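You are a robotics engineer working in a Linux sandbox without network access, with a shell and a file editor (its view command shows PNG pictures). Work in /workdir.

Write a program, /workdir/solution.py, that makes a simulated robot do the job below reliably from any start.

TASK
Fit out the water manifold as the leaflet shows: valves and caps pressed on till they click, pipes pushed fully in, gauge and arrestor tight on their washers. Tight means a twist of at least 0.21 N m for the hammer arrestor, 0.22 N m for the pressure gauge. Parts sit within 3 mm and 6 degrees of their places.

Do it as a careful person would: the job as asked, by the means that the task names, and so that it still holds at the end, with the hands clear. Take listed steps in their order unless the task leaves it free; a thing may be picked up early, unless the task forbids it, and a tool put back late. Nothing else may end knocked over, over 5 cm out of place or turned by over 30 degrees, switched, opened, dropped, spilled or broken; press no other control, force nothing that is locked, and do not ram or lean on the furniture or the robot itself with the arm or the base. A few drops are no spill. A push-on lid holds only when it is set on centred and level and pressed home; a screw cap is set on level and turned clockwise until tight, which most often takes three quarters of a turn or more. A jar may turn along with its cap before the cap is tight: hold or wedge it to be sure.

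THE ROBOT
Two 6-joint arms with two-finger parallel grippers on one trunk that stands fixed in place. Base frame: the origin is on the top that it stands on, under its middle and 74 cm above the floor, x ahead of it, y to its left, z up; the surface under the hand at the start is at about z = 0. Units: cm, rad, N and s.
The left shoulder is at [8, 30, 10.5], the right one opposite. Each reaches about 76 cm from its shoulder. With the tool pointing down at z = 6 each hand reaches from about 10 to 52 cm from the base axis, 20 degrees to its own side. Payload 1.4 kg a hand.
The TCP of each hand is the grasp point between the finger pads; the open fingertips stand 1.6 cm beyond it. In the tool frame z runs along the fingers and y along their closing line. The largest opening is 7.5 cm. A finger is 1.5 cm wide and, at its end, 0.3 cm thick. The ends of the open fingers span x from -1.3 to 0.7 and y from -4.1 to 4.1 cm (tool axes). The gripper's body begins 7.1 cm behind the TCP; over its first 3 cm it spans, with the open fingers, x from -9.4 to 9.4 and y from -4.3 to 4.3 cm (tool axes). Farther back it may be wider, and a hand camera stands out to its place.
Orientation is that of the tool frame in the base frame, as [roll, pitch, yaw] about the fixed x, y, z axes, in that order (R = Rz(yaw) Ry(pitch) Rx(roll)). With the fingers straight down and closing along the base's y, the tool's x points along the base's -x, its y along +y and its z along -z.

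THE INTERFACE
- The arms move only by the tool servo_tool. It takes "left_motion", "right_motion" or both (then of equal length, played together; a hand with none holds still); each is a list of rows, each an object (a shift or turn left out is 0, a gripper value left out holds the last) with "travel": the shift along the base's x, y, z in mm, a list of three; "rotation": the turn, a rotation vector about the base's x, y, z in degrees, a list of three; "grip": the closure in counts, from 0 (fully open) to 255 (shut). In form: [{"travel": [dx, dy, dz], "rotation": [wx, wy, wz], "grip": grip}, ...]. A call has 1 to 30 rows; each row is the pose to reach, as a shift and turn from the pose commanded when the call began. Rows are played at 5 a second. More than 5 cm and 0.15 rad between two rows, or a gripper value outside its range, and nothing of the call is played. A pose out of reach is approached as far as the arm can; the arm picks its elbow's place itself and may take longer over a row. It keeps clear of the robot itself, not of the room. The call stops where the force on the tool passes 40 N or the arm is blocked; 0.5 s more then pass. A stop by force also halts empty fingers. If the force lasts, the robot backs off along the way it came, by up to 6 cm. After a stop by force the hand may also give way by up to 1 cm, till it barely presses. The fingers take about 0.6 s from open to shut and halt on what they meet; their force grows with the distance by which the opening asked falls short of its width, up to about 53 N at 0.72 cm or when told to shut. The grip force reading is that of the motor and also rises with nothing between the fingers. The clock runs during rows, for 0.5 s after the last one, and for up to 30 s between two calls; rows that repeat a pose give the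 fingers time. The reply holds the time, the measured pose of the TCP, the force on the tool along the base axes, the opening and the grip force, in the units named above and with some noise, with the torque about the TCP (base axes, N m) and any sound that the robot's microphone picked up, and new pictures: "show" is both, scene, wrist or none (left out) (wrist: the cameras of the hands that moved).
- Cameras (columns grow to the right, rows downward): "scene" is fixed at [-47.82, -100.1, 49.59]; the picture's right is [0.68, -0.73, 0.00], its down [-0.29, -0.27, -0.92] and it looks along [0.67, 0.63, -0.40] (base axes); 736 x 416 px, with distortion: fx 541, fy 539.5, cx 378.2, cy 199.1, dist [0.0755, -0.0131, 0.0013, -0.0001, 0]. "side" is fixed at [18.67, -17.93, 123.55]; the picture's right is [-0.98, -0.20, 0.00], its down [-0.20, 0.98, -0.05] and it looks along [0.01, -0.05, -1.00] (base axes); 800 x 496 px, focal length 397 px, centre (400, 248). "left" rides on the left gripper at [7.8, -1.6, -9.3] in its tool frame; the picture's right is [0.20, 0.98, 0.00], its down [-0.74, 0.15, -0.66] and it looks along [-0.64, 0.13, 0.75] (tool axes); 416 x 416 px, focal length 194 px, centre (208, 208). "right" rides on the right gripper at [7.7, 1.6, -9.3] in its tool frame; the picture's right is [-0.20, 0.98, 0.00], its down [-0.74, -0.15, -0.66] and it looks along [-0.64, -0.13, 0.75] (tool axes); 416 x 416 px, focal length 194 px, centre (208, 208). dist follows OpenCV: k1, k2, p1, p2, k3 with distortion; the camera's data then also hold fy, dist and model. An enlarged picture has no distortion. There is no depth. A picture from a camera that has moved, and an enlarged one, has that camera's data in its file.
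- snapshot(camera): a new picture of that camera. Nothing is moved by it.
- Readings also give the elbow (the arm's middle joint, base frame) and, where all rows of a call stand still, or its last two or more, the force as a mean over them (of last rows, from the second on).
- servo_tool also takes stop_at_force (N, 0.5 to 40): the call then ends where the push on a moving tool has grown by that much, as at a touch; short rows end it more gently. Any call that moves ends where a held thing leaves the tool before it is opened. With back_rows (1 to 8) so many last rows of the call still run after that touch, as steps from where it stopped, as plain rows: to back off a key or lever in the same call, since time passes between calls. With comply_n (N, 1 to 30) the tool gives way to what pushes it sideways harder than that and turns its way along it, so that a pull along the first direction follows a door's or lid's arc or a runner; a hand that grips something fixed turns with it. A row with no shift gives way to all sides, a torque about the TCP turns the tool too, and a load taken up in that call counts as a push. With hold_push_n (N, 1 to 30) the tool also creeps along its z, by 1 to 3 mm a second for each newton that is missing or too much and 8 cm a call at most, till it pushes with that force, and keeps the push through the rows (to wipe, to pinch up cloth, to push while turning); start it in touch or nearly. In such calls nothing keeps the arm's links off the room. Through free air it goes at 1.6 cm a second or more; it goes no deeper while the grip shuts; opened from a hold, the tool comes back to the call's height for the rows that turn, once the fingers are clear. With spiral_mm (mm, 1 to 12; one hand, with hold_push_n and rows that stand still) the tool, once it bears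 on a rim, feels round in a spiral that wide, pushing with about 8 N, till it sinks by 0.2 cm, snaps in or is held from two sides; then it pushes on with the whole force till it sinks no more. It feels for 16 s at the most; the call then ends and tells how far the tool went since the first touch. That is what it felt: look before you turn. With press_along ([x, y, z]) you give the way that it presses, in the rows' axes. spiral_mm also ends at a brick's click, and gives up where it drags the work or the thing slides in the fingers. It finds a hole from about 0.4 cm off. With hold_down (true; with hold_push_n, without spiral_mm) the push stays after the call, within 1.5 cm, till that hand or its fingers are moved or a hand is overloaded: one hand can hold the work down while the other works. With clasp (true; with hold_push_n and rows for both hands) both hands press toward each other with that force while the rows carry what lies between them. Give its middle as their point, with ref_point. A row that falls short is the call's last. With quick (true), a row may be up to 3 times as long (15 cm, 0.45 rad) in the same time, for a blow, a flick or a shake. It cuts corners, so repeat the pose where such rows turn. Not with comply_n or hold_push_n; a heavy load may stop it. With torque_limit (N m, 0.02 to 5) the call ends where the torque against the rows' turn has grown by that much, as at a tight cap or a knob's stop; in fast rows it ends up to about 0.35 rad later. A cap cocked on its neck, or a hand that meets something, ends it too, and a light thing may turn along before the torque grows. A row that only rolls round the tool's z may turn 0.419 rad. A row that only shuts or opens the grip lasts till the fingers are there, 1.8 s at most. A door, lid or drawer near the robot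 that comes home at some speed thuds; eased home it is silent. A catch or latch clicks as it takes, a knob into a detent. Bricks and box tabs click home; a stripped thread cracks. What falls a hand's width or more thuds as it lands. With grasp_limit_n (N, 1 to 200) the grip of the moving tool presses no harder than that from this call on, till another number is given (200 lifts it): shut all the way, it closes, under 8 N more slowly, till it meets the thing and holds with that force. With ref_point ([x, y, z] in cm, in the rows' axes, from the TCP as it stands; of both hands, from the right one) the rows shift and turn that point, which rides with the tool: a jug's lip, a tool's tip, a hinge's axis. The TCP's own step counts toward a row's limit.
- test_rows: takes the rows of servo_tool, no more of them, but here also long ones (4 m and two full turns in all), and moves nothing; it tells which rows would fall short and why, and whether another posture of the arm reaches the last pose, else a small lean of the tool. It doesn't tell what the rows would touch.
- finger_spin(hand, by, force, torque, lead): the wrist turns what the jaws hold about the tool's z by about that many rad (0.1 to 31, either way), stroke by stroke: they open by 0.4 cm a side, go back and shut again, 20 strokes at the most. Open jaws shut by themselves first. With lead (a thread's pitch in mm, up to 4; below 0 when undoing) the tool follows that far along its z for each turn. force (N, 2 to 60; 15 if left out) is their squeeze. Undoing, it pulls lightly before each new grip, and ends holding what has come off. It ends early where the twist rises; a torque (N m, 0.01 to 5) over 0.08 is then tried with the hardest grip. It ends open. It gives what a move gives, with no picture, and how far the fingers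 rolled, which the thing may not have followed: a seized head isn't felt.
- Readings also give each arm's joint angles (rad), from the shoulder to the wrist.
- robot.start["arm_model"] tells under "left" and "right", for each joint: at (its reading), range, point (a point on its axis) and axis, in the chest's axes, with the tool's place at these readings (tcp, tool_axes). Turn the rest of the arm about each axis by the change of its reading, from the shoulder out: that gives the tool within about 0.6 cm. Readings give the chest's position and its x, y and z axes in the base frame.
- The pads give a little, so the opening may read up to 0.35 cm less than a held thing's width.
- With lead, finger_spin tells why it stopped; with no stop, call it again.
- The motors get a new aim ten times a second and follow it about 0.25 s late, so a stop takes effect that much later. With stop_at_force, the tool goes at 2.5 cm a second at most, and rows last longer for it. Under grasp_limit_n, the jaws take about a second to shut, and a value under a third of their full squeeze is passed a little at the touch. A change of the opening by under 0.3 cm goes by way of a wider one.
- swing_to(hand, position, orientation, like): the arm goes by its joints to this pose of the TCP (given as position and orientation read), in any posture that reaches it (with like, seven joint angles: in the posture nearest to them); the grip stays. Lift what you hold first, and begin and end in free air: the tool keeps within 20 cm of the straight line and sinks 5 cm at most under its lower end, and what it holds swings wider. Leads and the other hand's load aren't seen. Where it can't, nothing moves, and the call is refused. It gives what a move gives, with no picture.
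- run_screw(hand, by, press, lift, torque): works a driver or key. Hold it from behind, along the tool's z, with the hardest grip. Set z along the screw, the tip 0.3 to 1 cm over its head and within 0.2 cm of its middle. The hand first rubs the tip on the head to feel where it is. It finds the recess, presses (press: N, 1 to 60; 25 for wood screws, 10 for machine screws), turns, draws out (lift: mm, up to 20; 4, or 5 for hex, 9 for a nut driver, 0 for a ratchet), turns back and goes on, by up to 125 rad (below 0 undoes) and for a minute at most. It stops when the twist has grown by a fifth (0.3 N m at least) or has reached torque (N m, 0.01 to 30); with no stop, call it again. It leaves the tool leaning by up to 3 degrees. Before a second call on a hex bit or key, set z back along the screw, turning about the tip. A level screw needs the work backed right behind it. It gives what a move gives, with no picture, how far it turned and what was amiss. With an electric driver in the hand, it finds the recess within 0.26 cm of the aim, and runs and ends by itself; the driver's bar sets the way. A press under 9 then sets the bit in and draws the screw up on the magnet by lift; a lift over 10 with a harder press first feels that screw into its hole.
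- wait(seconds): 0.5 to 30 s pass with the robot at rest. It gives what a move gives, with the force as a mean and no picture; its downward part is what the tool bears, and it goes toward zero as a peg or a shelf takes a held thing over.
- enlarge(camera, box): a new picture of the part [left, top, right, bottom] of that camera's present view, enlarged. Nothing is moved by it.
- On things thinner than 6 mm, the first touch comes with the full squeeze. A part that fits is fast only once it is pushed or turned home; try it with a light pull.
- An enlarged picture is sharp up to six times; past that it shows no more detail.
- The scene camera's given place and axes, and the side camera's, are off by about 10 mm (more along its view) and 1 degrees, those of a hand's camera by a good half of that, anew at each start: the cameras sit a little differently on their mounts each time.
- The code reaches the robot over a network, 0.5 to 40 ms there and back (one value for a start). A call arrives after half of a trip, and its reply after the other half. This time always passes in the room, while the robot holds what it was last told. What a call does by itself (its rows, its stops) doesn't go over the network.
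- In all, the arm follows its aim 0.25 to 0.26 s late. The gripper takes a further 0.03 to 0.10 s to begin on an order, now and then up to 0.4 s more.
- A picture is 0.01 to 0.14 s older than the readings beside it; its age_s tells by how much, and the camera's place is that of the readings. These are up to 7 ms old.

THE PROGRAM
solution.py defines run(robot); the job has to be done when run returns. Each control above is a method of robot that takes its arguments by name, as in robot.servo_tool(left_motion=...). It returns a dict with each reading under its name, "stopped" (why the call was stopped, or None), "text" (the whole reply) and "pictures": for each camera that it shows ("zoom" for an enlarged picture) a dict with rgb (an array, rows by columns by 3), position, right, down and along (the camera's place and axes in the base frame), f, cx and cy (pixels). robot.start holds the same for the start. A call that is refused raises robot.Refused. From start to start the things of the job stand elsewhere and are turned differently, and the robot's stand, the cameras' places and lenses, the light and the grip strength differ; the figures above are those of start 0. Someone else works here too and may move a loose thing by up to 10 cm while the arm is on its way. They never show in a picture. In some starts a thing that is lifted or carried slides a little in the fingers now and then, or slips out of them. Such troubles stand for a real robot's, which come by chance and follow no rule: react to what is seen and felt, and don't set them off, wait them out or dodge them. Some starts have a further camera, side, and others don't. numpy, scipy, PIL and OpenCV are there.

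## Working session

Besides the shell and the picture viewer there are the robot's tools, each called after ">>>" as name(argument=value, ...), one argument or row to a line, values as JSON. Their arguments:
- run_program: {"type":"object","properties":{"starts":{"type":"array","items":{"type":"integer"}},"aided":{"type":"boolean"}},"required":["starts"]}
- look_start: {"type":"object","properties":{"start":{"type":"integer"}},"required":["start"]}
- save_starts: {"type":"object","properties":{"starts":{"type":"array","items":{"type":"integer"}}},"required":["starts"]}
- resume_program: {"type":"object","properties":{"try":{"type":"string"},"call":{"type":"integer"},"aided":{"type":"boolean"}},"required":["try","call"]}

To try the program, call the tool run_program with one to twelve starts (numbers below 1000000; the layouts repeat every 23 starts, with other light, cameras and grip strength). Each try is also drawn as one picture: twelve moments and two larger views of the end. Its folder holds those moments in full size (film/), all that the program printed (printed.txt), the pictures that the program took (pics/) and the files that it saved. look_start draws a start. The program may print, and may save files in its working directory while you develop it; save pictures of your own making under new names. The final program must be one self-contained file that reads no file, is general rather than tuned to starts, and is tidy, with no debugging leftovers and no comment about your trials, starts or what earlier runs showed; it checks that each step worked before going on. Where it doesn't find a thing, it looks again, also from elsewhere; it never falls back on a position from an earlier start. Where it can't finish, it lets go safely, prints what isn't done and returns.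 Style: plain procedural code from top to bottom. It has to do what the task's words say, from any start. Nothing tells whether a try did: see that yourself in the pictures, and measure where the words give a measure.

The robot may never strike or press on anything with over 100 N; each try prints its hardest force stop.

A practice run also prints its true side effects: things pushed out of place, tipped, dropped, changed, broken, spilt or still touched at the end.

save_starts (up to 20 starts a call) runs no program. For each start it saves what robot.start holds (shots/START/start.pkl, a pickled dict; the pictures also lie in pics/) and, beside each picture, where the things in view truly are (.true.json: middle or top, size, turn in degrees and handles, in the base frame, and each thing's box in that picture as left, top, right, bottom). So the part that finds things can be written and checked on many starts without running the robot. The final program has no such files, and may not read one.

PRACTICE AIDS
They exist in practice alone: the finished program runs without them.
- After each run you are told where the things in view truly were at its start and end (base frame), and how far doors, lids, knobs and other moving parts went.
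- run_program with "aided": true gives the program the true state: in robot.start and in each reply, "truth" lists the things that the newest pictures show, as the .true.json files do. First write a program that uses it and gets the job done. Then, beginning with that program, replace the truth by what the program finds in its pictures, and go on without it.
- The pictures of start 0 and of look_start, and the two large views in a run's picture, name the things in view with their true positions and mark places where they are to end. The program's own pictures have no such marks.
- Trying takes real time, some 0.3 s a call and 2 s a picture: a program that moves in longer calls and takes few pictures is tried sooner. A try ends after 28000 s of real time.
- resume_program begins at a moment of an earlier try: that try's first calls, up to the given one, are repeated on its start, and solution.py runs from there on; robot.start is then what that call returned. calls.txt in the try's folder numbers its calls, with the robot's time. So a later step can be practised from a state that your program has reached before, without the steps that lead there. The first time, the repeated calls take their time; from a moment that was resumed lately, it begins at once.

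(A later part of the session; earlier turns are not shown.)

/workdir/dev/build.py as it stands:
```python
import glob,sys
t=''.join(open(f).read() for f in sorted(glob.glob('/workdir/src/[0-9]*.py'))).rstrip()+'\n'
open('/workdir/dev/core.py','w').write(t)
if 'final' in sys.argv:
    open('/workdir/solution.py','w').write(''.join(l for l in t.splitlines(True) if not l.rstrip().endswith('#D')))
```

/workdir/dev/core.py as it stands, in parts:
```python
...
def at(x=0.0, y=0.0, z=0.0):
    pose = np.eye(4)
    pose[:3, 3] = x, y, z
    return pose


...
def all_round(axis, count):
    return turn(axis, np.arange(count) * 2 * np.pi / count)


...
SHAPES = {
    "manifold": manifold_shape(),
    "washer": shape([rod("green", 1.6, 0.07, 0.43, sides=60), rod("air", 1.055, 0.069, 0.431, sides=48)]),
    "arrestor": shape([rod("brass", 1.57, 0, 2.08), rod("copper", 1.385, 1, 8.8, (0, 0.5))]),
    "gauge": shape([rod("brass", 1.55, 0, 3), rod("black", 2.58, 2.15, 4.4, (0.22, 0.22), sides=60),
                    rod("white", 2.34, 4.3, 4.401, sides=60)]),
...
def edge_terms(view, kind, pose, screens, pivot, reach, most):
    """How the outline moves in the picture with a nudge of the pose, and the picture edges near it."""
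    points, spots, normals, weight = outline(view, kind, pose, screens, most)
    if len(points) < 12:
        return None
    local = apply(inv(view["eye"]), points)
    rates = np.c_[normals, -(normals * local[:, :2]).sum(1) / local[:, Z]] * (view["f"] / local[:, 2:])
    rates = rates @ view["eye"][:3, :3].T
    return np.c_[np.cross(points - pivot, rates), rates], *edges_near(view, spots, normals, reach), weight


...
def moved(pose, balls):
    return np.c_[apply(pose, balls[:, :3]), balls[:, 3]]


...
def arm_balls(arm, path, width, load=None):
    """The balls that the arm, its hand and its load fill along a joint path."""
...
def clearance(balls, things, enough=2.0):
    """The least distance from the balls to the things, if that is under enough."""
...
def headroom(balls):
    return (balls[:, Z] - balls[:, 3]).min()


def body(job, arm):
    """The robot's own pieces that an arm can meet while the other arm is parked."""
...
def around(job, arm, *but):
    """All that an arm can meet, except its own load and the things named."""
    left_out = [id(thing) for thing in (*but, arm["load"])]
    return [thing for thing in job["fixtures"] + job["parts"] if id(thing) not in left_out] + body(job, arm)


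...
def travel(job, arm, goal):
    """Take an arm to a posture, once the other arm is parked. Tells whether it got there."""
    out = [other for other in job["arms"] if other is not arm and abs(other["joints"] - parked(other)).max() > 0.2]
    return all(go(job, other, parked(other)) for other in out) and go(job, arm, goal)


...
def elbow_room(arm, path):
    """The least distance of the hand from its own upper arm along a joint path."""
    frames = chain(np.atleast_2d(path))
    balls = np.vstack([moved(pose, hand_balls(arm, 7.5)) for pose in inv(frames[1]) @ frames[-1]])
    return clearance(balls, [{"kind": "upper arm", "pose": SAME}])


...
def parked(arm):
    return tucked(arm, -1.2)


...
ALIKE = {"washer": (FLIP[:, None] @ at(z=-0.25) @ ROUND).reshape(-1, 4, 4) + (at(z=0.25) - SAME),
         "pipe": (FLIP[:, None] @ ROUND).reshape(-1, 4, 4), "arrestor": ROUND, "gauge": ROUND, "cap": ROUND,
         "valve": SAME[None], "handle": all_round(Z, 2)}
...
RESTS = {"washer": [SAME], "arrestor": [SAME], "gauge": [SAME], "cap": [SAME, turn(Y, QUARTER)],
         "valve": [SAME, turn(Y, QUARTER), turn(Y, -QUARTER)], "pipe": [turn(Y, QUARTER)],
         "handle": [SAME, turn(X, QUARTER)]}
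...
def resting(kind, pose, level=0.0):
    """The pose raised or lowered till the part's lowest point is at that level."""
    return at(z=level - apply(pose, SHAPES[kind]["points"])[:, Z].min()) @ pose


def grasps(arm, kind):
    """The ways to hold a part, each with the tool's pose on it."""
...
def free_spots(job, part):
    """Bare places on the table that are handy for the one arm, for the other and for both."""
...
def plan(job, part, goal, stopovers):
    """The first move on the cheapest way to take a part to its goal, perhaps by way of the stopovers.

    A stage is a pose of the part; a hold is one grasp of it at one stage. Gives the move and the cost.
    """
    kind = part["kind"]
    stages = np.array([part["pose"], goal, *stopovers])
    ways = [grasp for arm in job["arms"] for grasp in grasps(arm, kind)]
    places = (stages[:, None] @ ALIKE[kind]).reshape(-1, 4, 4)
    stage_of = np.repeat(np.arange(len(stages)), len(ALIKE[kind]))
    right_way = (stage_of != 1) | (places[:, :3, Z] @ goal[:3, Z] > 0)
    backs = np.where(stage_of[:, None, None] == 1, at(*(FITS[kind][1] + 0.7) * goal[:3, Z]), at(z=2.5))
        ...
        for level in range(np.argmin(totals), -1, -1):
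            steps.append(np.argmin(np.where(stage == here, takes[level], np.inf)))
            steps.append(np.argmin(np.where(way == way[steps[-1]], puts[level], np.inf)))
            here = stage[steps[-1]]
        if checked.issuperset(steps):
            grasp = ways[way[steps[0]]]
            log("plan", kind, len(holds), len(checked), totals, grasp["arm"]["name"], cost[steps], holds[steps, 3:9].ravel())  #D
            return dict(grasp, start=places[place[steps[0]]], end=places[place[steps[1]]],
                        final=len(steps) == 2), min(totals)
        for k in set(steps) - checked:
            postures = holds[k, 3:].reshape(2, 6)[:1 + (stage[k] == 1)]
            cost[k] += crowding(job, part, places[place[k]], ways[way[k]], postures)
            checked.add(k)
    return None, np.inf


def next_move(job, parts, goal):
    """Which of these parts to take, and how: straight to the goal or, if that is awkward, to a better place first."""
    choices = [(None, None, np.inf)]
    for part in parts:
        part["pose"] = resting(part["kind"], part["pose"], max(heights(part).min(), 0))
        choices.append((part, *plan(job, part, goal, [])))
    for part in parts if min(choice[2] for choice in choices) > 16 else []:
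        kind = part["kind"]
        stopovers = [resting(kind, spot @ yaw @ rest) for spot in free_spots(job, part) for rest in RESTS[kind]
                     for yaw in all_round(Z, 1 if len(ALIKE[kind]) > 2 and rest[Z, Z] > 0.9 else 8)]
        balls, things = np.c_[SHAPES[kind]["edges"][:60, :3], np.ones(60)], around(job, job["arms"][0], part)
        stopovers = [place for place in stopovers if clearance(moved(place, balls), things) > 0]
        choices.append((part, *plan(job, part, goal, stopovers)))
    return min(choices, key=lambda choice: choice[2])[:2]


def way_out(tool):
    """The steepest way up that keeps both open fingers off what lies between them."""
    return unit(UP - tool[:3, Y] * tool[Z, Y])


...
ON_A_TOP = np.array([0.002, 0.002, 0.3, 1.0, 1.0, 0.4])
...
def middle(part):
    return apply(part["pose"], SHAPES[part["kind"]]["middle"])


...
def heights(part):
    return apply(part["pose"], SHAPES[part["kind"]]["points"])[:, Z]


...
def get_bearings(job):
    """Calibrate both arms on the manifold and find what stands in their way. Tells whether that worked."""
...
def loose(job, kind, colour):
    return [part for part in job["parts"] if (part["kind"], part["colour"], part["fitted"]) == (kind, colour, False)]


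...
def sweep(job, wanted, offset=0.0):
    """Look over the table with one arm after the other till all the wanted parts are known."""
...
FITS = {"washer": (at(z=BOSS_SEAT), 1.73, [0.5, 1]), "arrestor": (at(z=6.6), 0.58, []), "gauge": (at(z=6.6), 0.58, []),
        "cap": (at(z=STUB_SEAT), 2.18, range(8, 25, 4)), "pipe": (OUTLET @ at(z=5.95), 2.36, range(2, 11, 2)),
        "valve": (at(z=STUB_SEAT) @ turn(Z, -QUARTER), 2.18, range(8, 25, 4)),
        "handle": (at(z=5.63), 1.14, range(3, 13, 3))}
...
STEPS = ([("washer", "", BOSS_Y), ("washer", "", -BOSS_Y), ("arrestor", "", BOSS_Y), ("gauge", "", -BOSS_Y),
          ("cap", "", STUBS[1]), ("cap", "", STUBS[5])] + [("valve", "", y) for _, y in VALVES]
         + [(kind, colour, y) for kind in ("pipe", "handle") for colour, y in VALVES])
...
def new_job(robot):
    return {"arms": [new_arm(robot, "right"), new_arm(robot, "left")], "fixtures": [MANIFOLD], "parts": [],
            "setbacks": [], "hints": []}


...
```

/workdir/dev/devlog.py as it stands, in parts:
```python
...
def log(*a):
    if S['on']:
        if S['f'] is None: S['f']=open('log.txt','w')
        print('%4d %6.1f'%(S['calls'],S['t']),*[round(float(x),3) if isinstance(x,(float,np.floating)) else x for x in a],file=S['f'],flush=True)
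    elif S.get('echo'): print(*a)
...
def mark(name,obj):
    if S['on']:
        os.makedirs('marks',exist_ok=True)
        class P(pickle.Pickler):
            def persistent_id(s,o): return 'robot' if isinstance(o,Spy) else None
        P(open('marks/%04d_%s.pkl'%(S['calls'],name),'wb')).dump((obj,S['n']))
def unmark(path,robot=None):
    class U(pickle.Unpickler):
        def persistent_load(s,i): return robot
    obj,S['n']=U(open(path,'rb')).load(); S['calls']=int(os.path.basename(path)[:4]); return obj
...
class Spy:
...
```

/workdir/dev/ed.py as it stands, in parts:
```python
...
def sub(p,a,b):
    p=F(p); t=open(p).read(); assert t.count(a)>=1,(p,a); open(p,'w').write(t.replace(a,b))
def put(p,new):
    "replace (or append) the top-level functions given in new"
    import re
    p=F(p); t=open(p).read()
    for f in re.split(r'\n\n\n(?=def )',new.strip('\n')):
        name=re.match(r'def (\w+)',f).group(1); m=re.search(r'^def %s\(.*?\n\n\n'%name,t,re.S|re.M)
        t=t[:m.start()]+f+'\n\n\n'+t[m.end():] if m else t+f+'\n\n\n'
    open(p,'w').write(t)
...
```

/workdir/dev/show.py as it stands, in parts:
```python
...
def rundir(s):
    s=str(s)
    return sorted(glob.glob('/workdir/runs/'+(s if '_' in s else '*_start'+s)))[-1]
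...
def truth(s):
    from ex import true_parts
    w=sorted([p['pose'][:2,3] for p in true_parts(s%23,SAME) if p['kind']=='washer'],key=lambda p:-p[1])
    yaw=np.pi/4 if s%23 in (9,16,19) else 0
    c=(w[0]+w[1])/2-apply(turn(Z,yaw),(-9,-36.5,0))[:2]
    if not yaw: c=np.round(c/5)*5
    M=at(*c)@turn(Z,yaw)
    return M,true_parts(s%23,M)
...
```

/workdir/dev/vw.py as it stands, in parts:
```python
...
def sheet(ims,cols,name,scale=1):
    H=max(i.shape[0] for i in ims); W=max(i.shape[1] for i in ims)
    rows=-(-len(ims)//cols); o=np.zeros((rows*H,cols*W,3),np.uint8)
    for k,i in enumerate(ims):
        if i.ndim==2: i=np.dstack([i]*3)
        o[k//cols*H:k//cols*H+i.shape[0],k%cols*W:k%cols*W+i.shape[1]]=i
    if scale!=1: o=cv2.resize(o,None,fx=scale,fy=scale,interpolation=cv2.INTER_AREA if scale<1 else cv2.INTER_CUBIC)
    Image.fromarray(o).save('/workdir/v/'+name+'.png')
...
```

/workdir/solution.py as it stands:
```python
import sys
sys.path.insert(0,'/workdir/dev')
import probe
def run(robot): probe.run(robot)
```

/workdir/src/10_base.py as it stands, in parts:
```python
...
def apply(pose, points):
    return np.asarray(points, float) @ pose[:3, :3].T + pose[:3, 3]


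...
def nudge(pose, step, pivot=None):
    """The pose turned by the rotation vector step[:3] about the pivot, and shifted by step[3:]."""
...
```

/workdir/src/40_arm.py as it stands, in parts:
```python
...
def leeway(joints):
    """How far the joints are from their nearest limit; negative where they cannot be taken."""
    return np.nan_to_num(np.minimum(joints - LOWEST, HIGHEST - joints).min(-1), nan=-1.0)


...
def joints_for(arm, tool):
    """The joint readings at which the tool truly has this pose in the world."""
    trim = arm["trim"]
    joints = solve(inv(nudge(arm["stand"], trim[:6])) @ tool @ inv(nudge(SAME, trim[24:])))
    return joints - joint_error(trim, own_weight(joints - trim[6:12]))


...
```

```bash
cd /workdir && cat dev/devlog.py && cat dev/show.py && cat dev/ed.py && cat dev/sm.py && cat dev/lg && ls runs && cat src/68_recognise.py
```

```text
import pickle,os,time,numpy as np,cv2
np.set_printoptions(precision=2,suppress=True,linewidth=200)
cv2.setNumThreads(1)
S={'f':None,'n':0,'t':0.0,'calls':0,'on':False}
def log(*a):
    if S['on']:
        if S['f'] is None: S['f']=open('log.txt','w')
        print('%4d %6.1f'%(S['calls'],S['t']),*[round(float(x),3) if isinstance(x,(float,np.floating)) else x for x in a],file=S['f'],flush=True)
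    elif S.get('echo'): print(*a)
def keep(view,arm,picture):
    view['id']=S['n']; S['n']+=1
    if S['on']:
        os.makedirs('views',exist_ok=True)
        pickle.dump(dict(view,arm=arm['name'],call=S['calls'],raw={k:v for k,v in picture.items() if k!='rgb'},truth=S.get('truth')),open('views/%04d.pkl'%view['id'],'wb'))
def mark(name,obj):
    if S['on']:
        os.makedirs('marks',exist_ok=True)
        class P(pickle.Pickler):
            def persistent_id(s,o): return 'robot' if isinstance(o,Spy) else None
        P(open('marks/%04d_%s.pkl'%(S['calls'],name),'wb')).dump((obj,S['n']))
def unmark(path,robot=None):
    class U(pickle.Unpickler):
        def persistent_load(s,i): return robot
    obj,S['n']=U(open(path,'rb')).load(); S['calls']=int(os.path.basename(path)[:4]); return obj
SKIP=('left_','right_','chest','time_s','right joints','left joints','stops so far')
class Spy:
    def __init__(s,robot): s.r=robot; s.start=robot.start; s.Refused=robot.Refused; S['on']=True
    def __getattr__(s,k):
        def f(**kw):
            r=getattr(s.r,k)(**kw); S['calls']+=1; S['t']=r.get('time_s',S['t'])
            if r.get('pictures'): S['truth']=r.get('truth')
            t=[l for l in r.get('text','').split('\n') if l and not l.startswith(SKIP) and '.png' not in l]
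            if t and k not in('snapshot','enlarge','test_rows'): log('   >>',k,' | '.join(t)[:400])
            return r
        return f
import sys,os,glob,pickle; sys.path.insert(0,'/workdir/dev')
os.environ['OPENBLAS_NUM_THREADS']='1'
from core import *; from vw import sheet; import devlog
def rundir(s):
    s=str(s)
    return sorted(glob.glob('/workdir/runs/'+(s if '_' in s else '*_start'+s)))[-1]
def view(d,i): return pickle.load(open(f'{d}/views/{i:04d}.pkl','rb'))
def over(v,fits,k=2):
    im=cv2.resize(v['rgb'],None,fx=k,fy=k,interpolation=cv2.INTER_CUBIC)
    for eye,kind,pose in fits:
        w=dict(v,eye=eye)
        for u in (outline(w,kind,pose,hand_in(w),500)[1]+.5)*k-.5: cv2.circle(im,tuple(int(round(x)) for x in u),1,(0,255,0),-1)
    cv2.putText(im,str(v['id']),(5,15*k),0,.5*k,(255,255,0),k)
    return im
def truth(s):
    from ex import true_parts
    w=sorted([p['pose'][:2,3] for p in true_parts(s%23,SAME) if p['kind']=='washer'],key=lambda p:-p[1])
    yaw=np.pi/4 if s%23 in (9,16,19) else 0
    c=(w[0]+w[1])/2-apply(turn(Z,yaw),(-9,-36.5,0))[:2]
    if not yaw: c=np.round(c/5)*5
    M=at(*c)@turn(Z,yaw)
    return M,true_parts(s%23,M)
if __name__=='__main__':
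    os.system("rm -f /workdir/v/a.png")
    d=rundir(sys.argv[1]); ims=[]
    for a in sys.argv[2:]:
        i=int(a.rstrip('r')); ims.append(over(view(d,i),[] if a[-1]=='r' else [devlog.unmark(f) for f in glob.glob(f'{d}/marks/*_fit{i:04d}*.pkl')]))
    c=min(4,len(ims)); sheet(ims,c,'a',.5 if c>2 else .75)
import glob
def F(p): return glob.glob('/workdir/src/%s*.py'%p)[0] if '/' not in str(p) else p
def sub(p,a,b):
    p=F(p); t=open(p).read(); assert t.count(a)>=1,(p,a); open(p,'w').write(t.replace(a,b))
def put(p,new):
    "replace (or append) the top-level functions given in new"
    import re
    p=F(p); t=open(p).read()
    for f in re.split(r'\n\n\n(?=def )',new.strip('\n')):
        name=re.match(r'def (\w+)',f).group(1); m=re.search(r'^def %s\(.*?\n\n\n'%name,t,re.S|re.M)
        t=t[:m.start()]+f+'\n\n\n'+t[m.end():] if m else t+f+'\n\n\n'
    open(p,'w').write(t)
def cut(p,*names):
    import re
    p=F(p); t=open(p).read()
    for name in names:
        m=re.search(r'^def %s\(.*?\n\n\n'%name,t,re.S|re.M); t=t[:m.start()]+t[m.end():]
    open(p,'w').write(t)
import sys,re; sys.path.insert(0,'/workdir/dev')
import glob
# one line per run: events per step. P plan, c close_in, h shut, s SIGHT, p push, ! snap, k stroke, t twist, f found, g gone, X stop, T thud, I in place
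for a in sys.argv[1:]:
  for d in (sorted(glob.glob('/workdir/runs/%s_start*'%a)) if len(a)==3 and a[0]=='0' else sorted(glob.glob('/workdir/runs/'+(a if '_' in a else '*_start'+a)))[-1:]):
    o=''; on=False
    for l in open(d+'/log.txt'):
        w=l.split()
        if len(w)<3 or not w[0].isdigit(): continue
        k=w[2]
        if k=='STEP': o+=' [%s@%s]'%(w[3],w[0]); on=True
        elif k=='>>': o+='!' if 'snap' in l else 'T' if 'thud' in l else 'x' if 'torque grew' in l else '{%s}'%' '.join(w[4:])[:70]
        elif k in('END','FAILED','ERROR'): o+=' '+' '.join(w[1:])
        elif on: o+={'close_in':'c','shut':'h','SIGHT':'s','push':'p','stroke':'k','twist':'t','found':'f','gone':'g','IN':'I','DOWN':'D','ASIDE':'A','LOST':'L'}.get(k,'')
    o=re.sub(r'([a-z])\1{2,}(?![^{]*})',lambda m:'%s%d'%(m.group(1),len(m.group(0))),o)
    print(d.split('/')[-1],o)
#!/bin/bash
# lg START [from to] : short log
d=$(ls -d /workdir/runs/*_start$1 2>/dev/null | tail -1); [[ $1 == *_* ]] && d=/workdir/runs/$1
awk -v a=${2:-0} -v b=${3:-99999} '$1>=a && $1<=b' $d/log.txt | grep -Ev "${4:-guess|follow|calibrate|travel|  fix|found}" | sed -E 's/ +/ /g; s/\[ /[/g; s/ \]/]/g; s/np.float64//g; s/([0-9]\.[0-9]{3})[0-9]+/\1/g' | cut -c1-${W:-170}
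002_start1
004_start9
005_start1
005_start2
005_start3
006_start2
007_start1
007_start2
007_start3
007_start4
007_start7
007_start8
008_start1
008_start3
009_start1
010_start1
011_start1
012_start1
013_start1
014_start1
014_start3
015_start0
015_start1
015_start10
015_start11
015_start2
015_start3
015_start4
015_start5
015_start6
015_start7
015_start8
015_start9
016_start16
016_start20
017_start1
017_start2
018_start0
018_start2
018_start20
018_start3
018_start4
018_start7
019_start12
019_start13
019_start14
019_start23
019_start24
019_start25
019_start26
019_start28
019_start29
019_start31
019_start32
019_start33
020_start25
020_start26
# ---------------------------------------------------------------- recognising the parts

KINDS = {"white": ["gauge"], "copper": ["arrestor"], "green": ["washer"], "red": ["pipe", "handle"],
         "blue": ["pipe", "handle"], "brass": ["valve"], "black": ["cap", "gauge"]}
# The turns in which a part comes to rest on a level top.
LIES = {"washer": [SAME], "arrestor": [SAME, *ROUND @ turn(Y, QUARTER)],
        "gauge": [*FLIP, *ROUND @ turn(Y, 1.15), *ROUND @ turn(Y, QUARTER)], "cap": [SAME, *ROUND[:12] @ turn(Y, QUARTER)],
        "valve": [*ROUND, *ROUND @ turn(Y, QUARTER), *ROUND @ turn(Y, -QUARTER)],
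        "pipe": ROUND[:12] @ turn(Y, QUARTER), "handle": ROUND[:12]}
ANYHOW = np.array([nudge(SAME, np.r_[spin, 0, 0, 0]) for spin in Rotation.random(400, 0).as_rotvec()])
ON_A_TOP = np.array([0.002, 0.002, 0.3, 1.0, 1.0, 0.4])
TUMBLED = np.array([0.3, 0.3, 0.3, 1.5, 1.5, 2.0])
CLOSELY = (16, 10, 6, 4, 3, 3)


def middle(part):
    return apply(part["pose"], SHAPES[part["kind"]]["middle"])


def span(part):
    return 2 * SHAPES[part["kind"]]["size"] + 5


def heights(part):
    return apply(part["pose"], SHAPES[part["kind"]]["points"])[:, Z]


def standing_in(job, view, *but):
    """The parts that may show in a view."""
    return [part for part in job["parts"] if all(part is not other for other in but)
            and abs(pixels(view, apply(inv(view["eye"]), middle(part))) - len(view["rgb"]) / 2).max() < 400]


def forget(job, part):
    job["parts"] = [other for other in job["parts"] if other is not part]


def unspun(kind, pose, like):
    """Of the poses in which a part looks the same, the one most like the given pose."""
    pose = nearest(pose @ ALIKE[kind], like)
    relative = inv(pose) @ like
    spin = np.arctan2(relative[1, 0] - relative[0, 1], relative[0, 0] + relative[1, 1])
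    return pose @ turn(Z, spin * (len(ALIKE[kind]) > 2))


def paints_about(job, arm, view, part):
    """The paints in a view with the other things left out, except those behind the part's expected place."""
    things, points = around(job, arm, part), apply(part["pose"], SHAPES[part["kind"]]["edges"][:40, :3])
    before = [thing for thing in things if hidden_by(thing, view["eye"][:3, 3], points, 0).mean() > 0.2]
    return np.where(silhouette(view, [part]) == UNSEEN, paints(view, things), paints(view, before))


def merit(painted, drawn):
    """What each pixel is worth as a sign of the paint that is drawn there."""
    return np.select([(painted == UNSEEN) | (drawn == UNSEEN) | (drawn == CODE["wood"]), painted == drawn,
                      painted == CODE["wood"]], [0.0, 1.0, -1.0], -0.3).astype(np.float32)


def colour_match(view, painted, part):
    """How well a part's colours agree with the picture (-1 to 1), the share of it in sight, and its pixels."""
    drawn = silhouette(view, [part])
    worth = merit(painted, drawn)
    spots = pixels(view, apply(inv(view["eye"]) @ part["pose"], SHAPES[part["kind"]]["edges"][:60, :3]))
    framed = ((spots > 0) & (spots < len(drawn))).all(1).mean()
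    seen = np.count_nonzero(worth)
    return worth.sum() / (seen + 1), framed * seen / (np.count_nonzero(merit(drawn, drawn)) + 1), worth.sum()


def place_by_colour(view, painted, part):
    """Shift a part on its level to where its colours best match the picture. Gives how well they do."""
    small = dict(view, rgb=painted[2::4, 2::4], f=view["f"] / 4, centre=(view["centre"] - 2) / 4)
    drawn = silhouette(small, [part])
    left, top, wide, high = cv2.boundingRect(np.uint8(drawn != UNSEEN))
    if not wide:
        return 0.0
    local = apply(inv(view["eye"]), middle(part))
    reach = int(min(4 * small["f"] / max(local[Z], 1), 40))
    window = np.pad(small["rgb"], reach, constant_values=UNSEEN)[top:top + high + 2 * reach, left:left + wide + 2 * reach]
    drawn = drawn[top:top + high, left:left + wide]
    totals = sum(cv2.matchTemplate(merit(window, code), np.float32(drawn == code), cv2.TM_CCORR)
                 for code in set(drawn.flat) - {UNSEEN})
    _, best, _, shift = cv2.minMaxLoc(totals)
    target = on_level(small, pixels(small, local) + shift - reach, middle(part)[Z])
    part["pose"] = at(*target - middle(part)) @ part["pose"]
    return best


def recognise(job, arm, view, point, paint, tumbled=False):
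    """The part that a patch of paint near a point belongs to, or None."""
    painted = paints(view, around(job, arm))
    screens = hand_in(view) + [MANIFOLD] + standing_in(job, view)
    on_plate = (abs(point[:2]) < SHAPES["manifold"]["high"][:2]).all()
    levels = [1.5] if on_plate else {"green": [0, 1.5], "red": [0, 1], "blue": [0, 1]}.get(paint, [0])[:2 - bool(tumbled)]
    guesses = [{"kind": kind, "colour": paint if paint in ("red", "blue") else "", "fitted": False,
                "spread": TUMBLED if tumbled else ON_A_TOP,
                "pose": resting(kind, at(*point) @ lie @ at(*-SHAPES[kind]["middle"]), level)}
               for kind in KINDS[paint] for level in levels for lie in (ANYHOW if tumbled else LIES[kind])]
    totals = np.array([place_by_colour(view, painted, guess) for guess in guesses])
    found = []
    for part in (guesses[k] for k in np.argsort(-totals)[:12 if tumbled else 8] if totals[k] > 0.7 * totals.max() > 20):
        pose, score, _ = fit([(view, part["kind"], SAME, screens)], part["pose"], part["spread"], CLOSELY,
                             middle(part), 250)
        part["pose"] = unspun(part["kind"], pose, part["pose"])
        agreement, share, total = colour_match(view, painted, part)
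        if score > max(0.33, 0.75 - 0.6 * share) and agreement > 0.35 and share > 0.4:
            found.append((score + total / (16 * totals.max()), part))
        log("    guess", view["id"], paint, part["kind"], score, agreement, share, total / 16, part["pose"][:3, 3], part["pose"][:3, Z], part["pose"][:2, X]) if not found or found[-1][1] is part and found[-1][0] == max(f[0] for f in found) else 0  #D
    return max(found, key=lambda pair: pair[0])[1] if found else None


def look_round(job, arm, target=None, tumbled=None):
    """Bring the list of parts up to date with what the camera sees from where it is."""
    view = photograph(arm)
    take_fix(arm, view, standing_in(job, view))
    for part in job["parts"]:
        if not part["fitted"] and part is not target and norm(middle(part) - view["eye"][:3, 3]) < 45:
            agreement, share, _ = colour_match(view, paints_about(job, arm, view, part), part)
            if share > 0.7 and agreement < -0.1:
                log(" gone", part["kind"], part["pose"][:3, 3], view["id"], agreement)  #D
                forget(job, part)
    for paint in (paint for paint, kinds in KINDS.items() if tumbled in kinds or not tumbled):
        tried = []
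        while points := [point for point in patches(view, paints(view, around(job, arm)), paint)
                         if norm(point - view["eye"][:3, 3]) < (35 if target or tumbled else 75)
                         and all(norm(point - other) > 2 for other in tried)][:6 - len(tried)]:
            tried.append(points[0])
            close = photograph(arm, points[0], 17)
            part = recognise(job, arm, close, points[0], paint, tumbled)
            mark("rec%04d" % close["id"], (dict(job, arms=[dict(a, reply=0, fixes=[]) for a in job["arms"]]), arm["name"], points[0], paint))  #D
            if part:
                log(" found", part["colour"], part["kind"], part["pose"][:3, 3], close["id"])  #D
                mark("fit%04d" % close["id"], (close["eye"], part["kind"], part["pose"]))  #D
                job["parts"].append(part)
            else:
                job["hints"].append((paint, points[0]))
```

```bash
cd /workdir && rm -rf runs/00[2-9]_* runs/01[0-4]_* runs/017_* && cat >> dev/main.py <<'EOF'
def dry(job,first=0,last=18):
    out=[]
    for n,(kind,colour,y) in enumerate(STEPS[:last]):
        goal=at(y=y)@FITS[kind][0]
        for v in job['parts']:
            if v['fitted'] and v['kind']=='valve' and abs(v['pose'][1,3]-y)<1: goal=v['pose']@FITS[kind][0]
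        L=loose(job,kind,colour); s=''; t=time.process_time()
        if not L: out.append('%d:MISSING'%n); job['parts'].append(dict(kind=kind,colour=colour,pose=goal,fitted=True,spread=ON_A_TOP)); continue
        part=L[0]
        for k in range(5 if n>=first else 0):
            p,m=next_move(job,L,goal)
            if m is None: s+='NONE'; break
            part=p; part['pose']=m['end']; s+=m['arm']['name'][0]+('%.0f'%m['total'] if k==0 else '')
            if m['final']: break
        part.update(pose=goal,fitted=True)
        if n>=first: out.append('%d:%s'%(n,s)+('(%.0fs)'%(time.process_time()-t) if time.process_time()-t>8 else '')); log('DRY',out[-1])
    return ' '.join(out)
def plans(robot):
    shutil.copy('/workdir/dev/core.py','core_used.py'); robot=devlog.Spy(robot); job=new_job(robot)
    assert get_bearings(job); sweep(job,[step[:2] for step in STEPS]); travel(job,job['arms'][0],parked(job['arms'][0]))
    mark('job',(job,0)); log('END',dry(job))
EOF
cat > dev/dry.py <<'EOF'
import sys; sys.path.insert(0,'/workdir/dev')
import main,core,devlog,glob,show
from core import *
def stub(arm,path):
    job=core._job
    return min(clearance(arm_balls(arm,path,7.5),body(job,arm),5),elbow_room(arm,path))>.5
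core.in_reach=stub
def load(s,k=0):
    job,n=devlog.unmark(sorted(glob.glob(show.rundir(s)+'/marks/*_job.pkl'))[k]); core._job=job; return job
if __name__=='__main__':
    a,b=0,18
    for s in sys.argv[1:]:
        if ':' in s: a,b=map(int,s.split(':')); continue
        print(s,main.dry(load(s),a,b),flush=True)
EOF
python - <<'EOF'
import sys; sys.path.insert(0,'dev')
from ed import *
sub(65,'''                        final=len(steps) == 2), min(totals)''','''                        final=len(steps) == 2, total=min(totals))''')
sub(65,'''    return None, np.inf


def next_move''','''    return None


def next_move''')
sub(65,"Gives the move and the cost.","Gives None if there is no way.")
put(65,'''def next_move(job, parts, goal):
    """Which of these parts to take, and how: straight to the goal or, if that is awkward, to a better place first."""
    def total(choice):
        return choice[1]["total"] if choice[1] else np.inf

    choices = [(None, None)]
    for part in parts:
        part["pose"] = resting(part["kind"], part["pose"], max(heights(part).min(), 0))
        choices.append((part, plan(job, part, goal, [])))
    for part in parts if min(map(total, choices)) > 16 else []:
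        kind = part["kind"]
        stopovers = [resting(kind, spot @ yaw @ rest) for spot in free_spots(job, part) for rest in RESTS[kind]
                     for yaw in all_round(Z, 1 if len(ALIKE[kind]) > 2 and rest[Z, Z] > 0.9 else 8)]
        balls, things = np.c_[SHAPES[kind]["edges"][:60, :3], np.ones(60)], around(job, job["arms"][0], part)
        stopovers = [place for place in stopovers if clearance(moved(place, balls), things) > 0]
        choices.append((part, plan(job, part, goal, stopovers)))
    return min(choices, key=total)''')
EOF
python dev/build.py && time python dev/dry.py 25 23
```

```text
Traceback (most recent call last):
  File "/workdir/dev/dry.py", line 14, in <module>
    print(s,main.dry(load(s),a,b),flush=True)
                     ~~~~^^^
  File "/workdir/dev/dry.py", line 9, in load
    job,n=devlog.unmark(sorted(glob.glob(show.rundir(s)+'/marks/*_job.pkl'))[k]); core._job=job; return job
                        ~~~~~~~~~~~~~~~~~~~~~~~~~~~~~~~~~~~~~~~~~~~~~~~~~~~~^^^
IndexError: list index out of range

real	0m1.035s
user	0m0.749s
sys	0m0.108s
```

```bash
cd /workdir && mkdir -p old && mv runs/020_* old/ && (time python dev/dry.py 25 23 14 > v/d1.txt 2>&1 & time python dev/dry.py 28 32 12 > v/d2.txt 2>&1; wait; cat v/d1.txt v/d2.txt)
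```

```text
25 0:r6 1:r6 2:r2 3:r3 4:r1 5:r2 6:r2 7:r0 8:r2 9:r3 10:r3 11:r3 12:r4 13:r3 14:r2 15:r14r 16:r4 17:r5
23 0:r6 1:r6 2:r3 3:r3 4:r2 5:r2 6:r2 7:r0 8:r6r(8s) 9:r16r 10:r3 11:r13 12:r3 13:r3 14:r2 15:l8r 16:r1 17:r1
14 0:r6 1:r6 2:l6 3:r3 4:r2 5:r2 6:r3 7:r1 8:r7r 9:r8r 10:r3 11:l9 12:r4 13:r3 14:r2 15:NONE 16:r2 17:r3
28 0:r6 1:r6 2:r2 3:r3 4:r2 5:NONE 6:r5 7:r4 8:r7r(8s) 9:r9r 10:r3 11:r16 12:r3 13:r3 14:r2 15:r7 16:r2 17:r2
32 0:r20 1:MISSING 2:r3 3:r11 4:r2 5:r20 6:r5 7:r7r(12s) 8:r16r(8s) 9:r18r 10:r2 11:r2 12:r5 13:r7 14:r3 15:r4 16:r6 17:NONE
12 0:r6 1:r6 2:r3 3:r3 4:r2 5:r2 6:r5 7:r3 8:r8r 9:r15r 10:r2 11:r3 12:r3 13:r5 14:r2 15:l9r 16:r2 17:l8r
real	1m52.698s
user	1m51.831s
sys	0m0.060s

real	2m11.840s
user	4m2.541s
sys	0m0.124s
```

```bash
cd /workdir && cat dev/vw.py && cat > /tmp/a.py <<'EOF'
import sys; sys.path.insert(0,'/workdir/dev')
from show import *
import cv2,json
# near-body and far parts in all layouts (base frame)
for s in range(23):
    M,P=truth(s); o=[]
    for p in P:
        c=apply(M,middle(p)); dr=norm(c[:2]-(6,-30)); dl=norm(c[:2]-(6,30)); dm=norm(c[:2])
        if min(dr,dl)<15.5 or dm<13 or min(dr,dl)>52: o.append('%s(%.0f,%.0f) %.0f'%(p['kind'],c[0],c[1],min(dr,dl,dm if dm<13 else 99)))
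    print(s,M[:2,3].round(),'; '.join(o))
EOF
python /tmp/a.py
```

```text
import numpy as np, cv2, glob, pickle
from PIL import Image
def sheet(ims,cols,name,scale=1):
    H=max(i.shape[0] for i in ims); W=max(i.shape[1] for i in ims)
    rows=-(-len(ims)//cols); o=np.zeros((rows*H,cols*W,3),np.uint8)
    for k,i in enumerate(ims):
        if i.ndim==2: i=np.dstack([i]*3)
        o[k//cols*H:k//cols*H+i.shape[0],k%cols*W:k%cols*W+i.shape[1]]=i
    if scale!=1: o=cv2.resize(o,None,fx=scale,fy=scale,interpolation=cv2.INTER_AREA if scale<1 else cv2.INTER_CUBIC)
    Image.fromarray(o).save('/workdir/v/'+name+'.png')
def last(s): return sorted(glob.glob(f'/workdir/runs/*_start{s}'))[-1]
PAL=np.array([(150,110,70),(255,255,255),(0,0,0),(255,230,0),(255,120,0),(255,0,0),(0,60,255),(0,220,0),(128,128,128),(255,0,255)],np.uint8)
0 [ 25. -35.] valve(15,-83) 54
1 [ 30. -30.] pipe(11,3) 12; valve(43,-75) 58
2 [ 30. -30.] cap(15,-42) 15
3 [ 30. -30.] handle(16,-20) 14; valve(38,-72) 52; cap(50,-60) 53
4 [ 30. -30.] valve(55,-61) 58; valve(38,-78) 58; cap(19,-25) 14
5 [ 25. -35.] handle(16,19) 15; pipe(9,7) 11; valve(51,-69) 59; cap(18,-35) 13
6 [ 25. -35.] valve(42,-79) 61; valve(42,-68) 52; valve(22,-89) 61
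7 [ 30. -30.] handle(11,17) 14; valve(49,-74) 62
8 [ 30. -30.] pipe(12,3) 12
9 [ 43. -21.] pipe(11,3) 11; washer(60,-51) 58; washer(64,-56) 64; valve(57,-46) 53; valve(57,-20) 52; cap(65,-47) 61
10 [ 30. -30.] valve(39,-74) 55
11 [ 30. -30.] handle(54,-4) 54; valve(18,-82) 53
12 [ 30. -30.] pipe(10,-6) 12; valve(50,-69) 59
13 [ 30. -30.] valve(50,-72) 61
14 [ 30. -30.] handle(11,20) 11; valve(18,-36) 14; valve(33,-78) 55
15 [ 30. -30.] pipe(11,3) 12; pipe(11,-3) 11; valve(48,-74) 61; valve(46,-65) 53
16 [ 43. -21.] pipe(11,3) 11; washer(60,-51) 58; washer(64,-55) 63; valve(78,-55) 76; valve(74,-41) 69; cap(58,-24) 53; cap(69,-27) 63
17 [ 30. -30.] pipe(11,6) 13
18 [ 30. -30.] handle(12,2) 13; handle(14,-19) 14; valve(63,-50) 61; cap(53,-68) 60; cap(21,-31) 15
19 [ 42. -21.] pipe(11,3) 11; washer(60,-51) 58; washer(64,-56) 63; valve(77,-37) 71; valve(60,-60) 62
20 [30.  0.] handle(16,24) 12; washer(21,-33) 15
21 [ 30. -35.] cap(39,-78) 58
22 [ 30. -30.] handle(11,-2) 11; cap(64,-57) 64
```

```bash
cd /workdir && cat > /tmp/a.py <<'EOF'
import sys; sys.path.insert(0,'/workdir/dev')
from vw import *
ims=[]
for s in (5,14,16,19):
    im=np.array(Image.open(f'shots/{s}/pics/000_side.png').convert('RGB')); ims.append(im[20:440,150:560])
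sheet(ims,2,'a',1.6)
EOF
python /tmp/a.py
```

```text
(no output)
```

View /workdir/v/a.png

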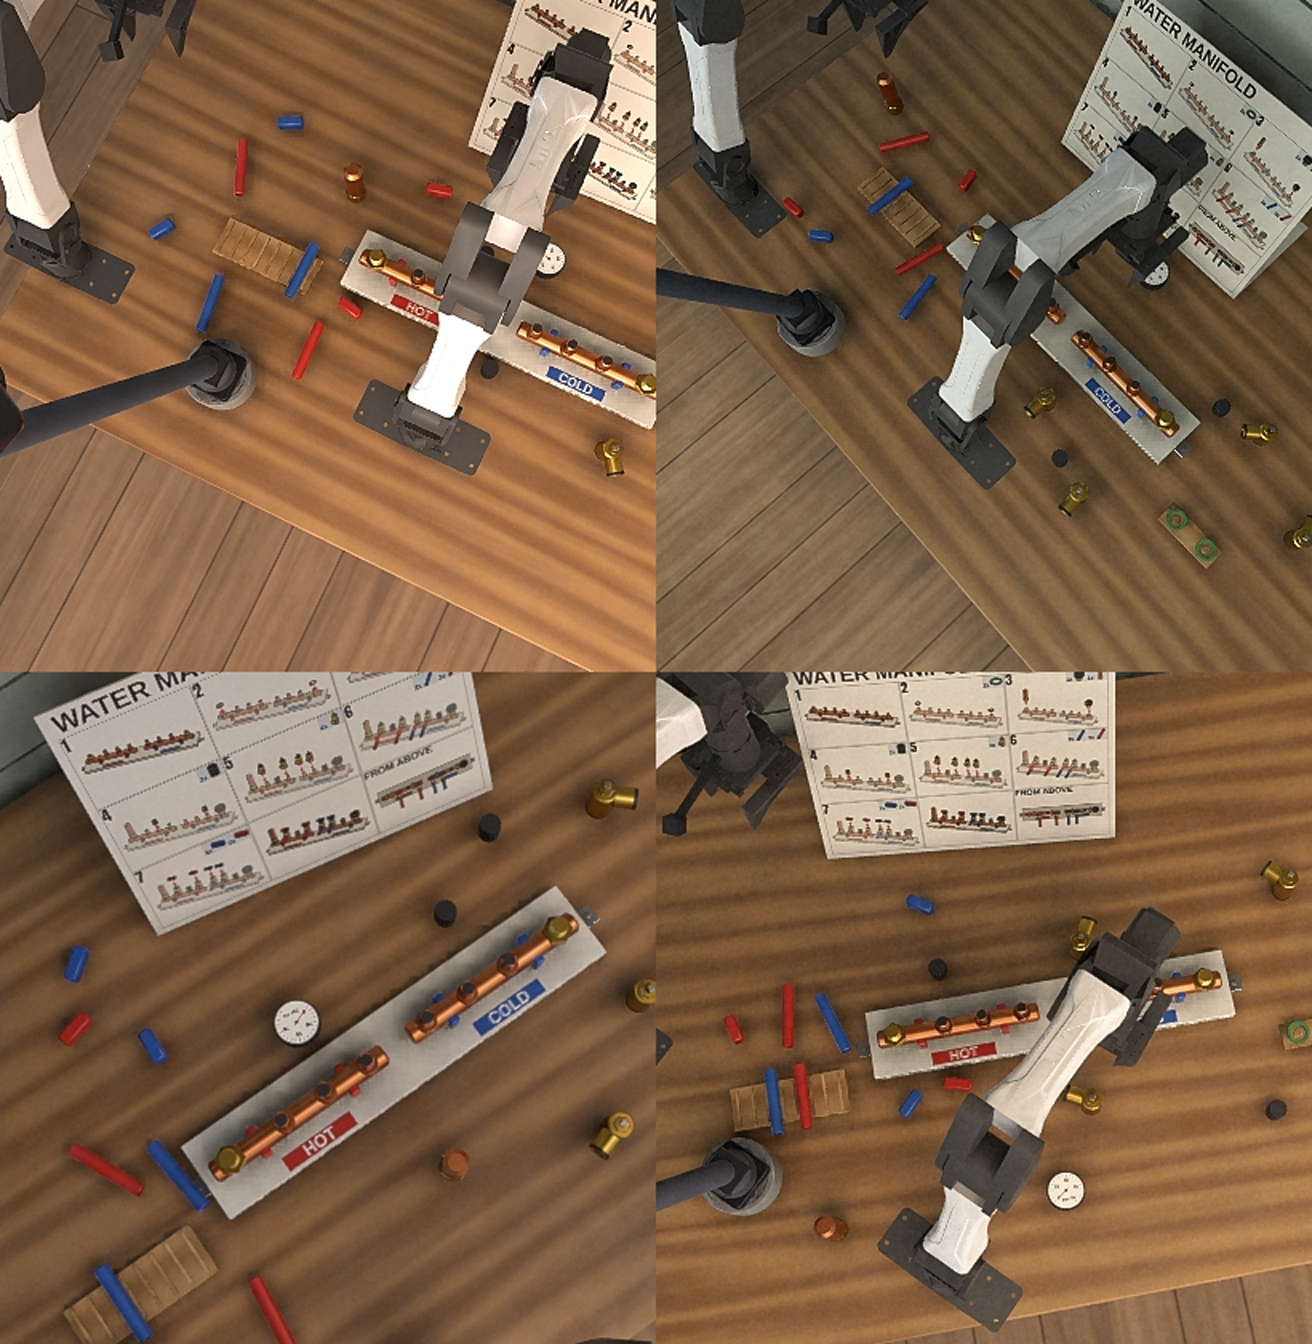

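```bash
cd /workdir && cat > dev/why.py <<'EOF'
import sys; sys.path.insert(0,'/workdir/dev')
from dry import *
def why(job,part,pose=None,top=8):
    pose=part['pose'] if pose is None else pose; kind=part['kind']; R=[]
    for arm in job['arms']:
        things=around(job,arm,part)
        for g in grasps(arm,kind):
            for pl in pose@ALIKE[kind]:
                T=pl@g['pose']; q=joints_for(arm,T)
                if leeway(q)<-.1 or T[2,2]>-.2 or abs(T[2,1])>.3: continue
                b=arm_balls(arm,q,g['width']+SPARE); h=headroom(b); o=way_out(T); b=np.vstack([b,moved(at(*2*o),b),moved(at(*5*o),b)])
                r=[(clearance(b,[t],3),t['kind']) for t in things]+[(h,'floor'),(elbow_room(arm,q),'elbow'),(10*(leeway(q)-.04),'limit')]
                r.sort(); R.append((r[0][0]+.01*r[1][0],arm['name'],g['width'],g['depth'],[(round(float(a),2),k) for a,k in r[:3]],q.round(2)))
    R.sort(key=lambda r:-r[0])
    for r in R[:top]: print(*r[1:])
if __name__=='__main__':
    job=load(sys.argv[1]); M=show.truth(int(sys.argv[1].split('start')[-1]))[0]; xy=np.array(list(map(float,sys.argv[2:4])))
    part=min(job['parts'],key=lambda p:norm(apply(M,middle(p))[:2]-xy)); print(part['kind'],(M@part['pose'])[:3,3],[(M@nudge(a['stand'],a['trim'][:6]))[:3,3] for a in job['arms']]); why(job,part)
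EOF
python dev/why.py 14 11 20; python dev/why.py 28 18 -35; python - <<'EOF'
import sys; sys.path.insert(0,'/workdir/dev')
from dry import *
job=load('32'); M,P=show.truth(32)
for p in job['parts']:
    if p['kind']=='handle': print(p['colour'],(M@p['pose'])[:3,3])
for p in P:
    if p['kind']=='handle': print('true',p['colour'],(M@p['pose'])[:3,3])
EOF
```

```text
handle [10.85 20.28 -0.06] [array([  5.96, -29.83,   0.  ]), array([ 5.93, 29.94, -0.03])]
left 4.0 0.8 [(-0.15, 'floor'), (-0.14, 'foot'), (2.0, 'elbow')] [-0.45  0.07  2.45  1.11  0.28 -0.42]
left 4.0 0.8 [(-0.18, 'foot'), (-0.06, 'floor'), (0.8, 'elbow')] [-0.52 -0.13  2.51  1.07  0.22 -0.53]
left 4.0 0.8 [(-0.23, 'floor'), (0.01, 'foot'), (2.0, 'elbow')] [-0.41  0.27  2.38  1.17  0.32 -0.34]
right 1.6 0.8 [(-0.45, 'foot'), (-0.03, 'floor'), (0.57, 'parked upper arm')] [ 1.45  0.61  1.45  0.54 -0.12 -0.12]
right 1.6 0.8 [(-0.5, 'foot'), (-0.06, 'floor'), (2.0, 'elbow')] [ 1.43  0.5   1.72  0.22 -0.15 -0.11]
left 1.6 0.8 [(-0.52, 'foot'), (-0.2, 'elbow'), (-0.15, 'floor')] [-1.31  0.19  2.31  1.18 -0.08  0.21]
left 1.6 0.8 [(-0.53, 'foot'), (-0.39, 'handle'), (-0.23, 'floor')] [-1.32  0.37  2.22  1.26 -0.1   0.18]
right 1.6 0.8 [(-0.63, 'floor'), (-0.54, 'foot'), (2.0, 'elbow')] [ 1.42  0.43  1.95 -0.11 -0.18 -0.09]
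cap [ 17.92 -35.46   0.17] [array([  6.13, -29.82,  -0.01]), array([ 4.94, 30.46,  0.06])]
right 2.52 0.6 [(-0.13, 'manifold'), (0.67, 'floor'), (1.33, 'foot')] [-0.22 -0.35  2.52  0.99 -0.01 -0.71]
right 2.52 0.3 [(-0.13, 'manifold'), (0.57, 'floor'), (1.26, 'foot')] [-0.22 -0.35  2.52  0.99 -0.01 -0.71]
right 2.52 0.6 [(-0.17, 'manifold'), (-0.12, 'foot'), (0.57, 'elbow')] [-0.37 -0.5   2.58  0.97 -0.15 -0.85]
right 2.52 0.3 [(-0.22, 'manifold'), (-0.19, 'foot'), (0.48, 'floor')] [-0.36 -0.5   2.58  0.96 -0.14 -0.85]
right 2.52 0.6 [(-0.26, 'manifold'), (0.53, 'floor'), (2.0, 'elbow')] [-0.12 -0.18  2.45  1.03  0.09 -0.6 ]
right 2.52 0.6 [(-0.28, 'manifold'), (0.26, 'foot'), (0.3, 'floor')] [-1.33  0.11  2.5   1.07 -0.48  0.68]
right 2.52 0.6 [(-0.3, 'manifold'), (0.67, 'floor'), (0.78, 'foot')] [-0.7  -0.39  2.54  0.99 -0.01  0.9 ]
right 2.52 0.3 [(-0.3, 'manifold'), (0.57, 'floor'), (0.7, 'foot')] [-0.7  -0.39  2.55  0.99 -0.01  0.9 ]
red [26.65  3.44 -0.09]
red [26.71 14.7  -0.11]
blue [30.22 19.24 -0.19]
blue [39.34 -8.63  0.18]
true red [26.5  3.6  0. ]
true red [26.6 14.9  0. ]
true blue [39.5 -8.4  0. ]
true blue [30.1 19.5  0. ]
```

```bash
cd /workdir && python dev/why.py 32 30 19 | head -4; grep leaflet runs/019_start*/log.txt | cut -c1-100; W=120 dev/lg 14 | grep -E "check_place handle" | tail -4
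```

```text
handle [30.22 19.24 -0.19] [array([  4.13, -30.03,   0.76]), array([ 7.88, 30.04, -0.29])]
left 4.0 0.8 [(0.05, 'floor'), (2.0, 'elbow'), (2.24, 'handle')] [-0.34  0.13  2.11  0.83 -0.01 -0.64]
left 1.6 0.8 [(0.05, 'floor'), (0.69, 'handle'), (2.0, 'elbow')] [-0.56  0.14  2.1   0.84 -0.02  0.7 ]
left 4.0 0.8 [(-0.04, 'floor'), (2.0, 'elbow'), (2.12, 'handle')] [-0.41  0.    2.23  0.72 -0.14 -0.71]
runs/019_start12/log.txt:  50   63.2 leaflet 0.589 [26.47  2.96] -5.972
runs/019_start13/log.txt:  50   62.0 leaflet 0.58 [28.55  6.28] -1.145
runs/019_start14/log.txt:  50   63.1 leaflet 0.561 [24.1   6.36] 0.887
runs/019_start23/log.txt:  50   61.9 leaflet 0.678 [23.5  -0.44] -4.865
runs/019_start24/log.txt:  50   62.9 leaflet 0.671 [25.38 -2.61] 4.983
runs/019_start25/log.txt:  50   61.9 leaflet 0.674 [ 23.24 -10.74] 8.351
runs/019_start26/log.txt:  50   63.9 leaflet 0.738 [27.1   4.75] -2.82
runs/019_start28/log.txt:  50   62.1 leaflet 0.416 [24.59  0.8 ] 1.271
runs/019_start29/log.txt:  50   62.6 leaflet 0.686 [27.54  0.62] -2.5
runs/019_start31/log.txt:  50   62.2 leaflet 0.701 [23.76 -2.28] -2.094
runs/019_start32/log.txt:  50   63.1 leaflet 0.423 [23.24 -3.57] 12.446
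runs/019_start33/log.txt:  50   64.0 leaflet 0.832 [23.07  8.47] -7.483
 757 1084.1 check_place handle 324 0.46 0.839 [0.01 0.01 -0.14 0.09 -0.12 -0.05] [6.71 32.73 -0.04]
 760 1087.7 check_place handle 325 0.444 0.84 [0.01 0.02 -0.01 -0.01 0. -0.01] [6.7 32.73 -0.05]
 790 1133.8 check_place handle 336 0.411 0.958 [-0. 0.04 -0.57 -0.17 -0.43 -0.07] [-19.32 49.85 -0.07]
 800 1159.5 check_place handle 341 0.397 0.955 [-0. 0.04 -0.4 -0.19 -0.08 -0.04] [-19.36 49.86 -0.04]
```

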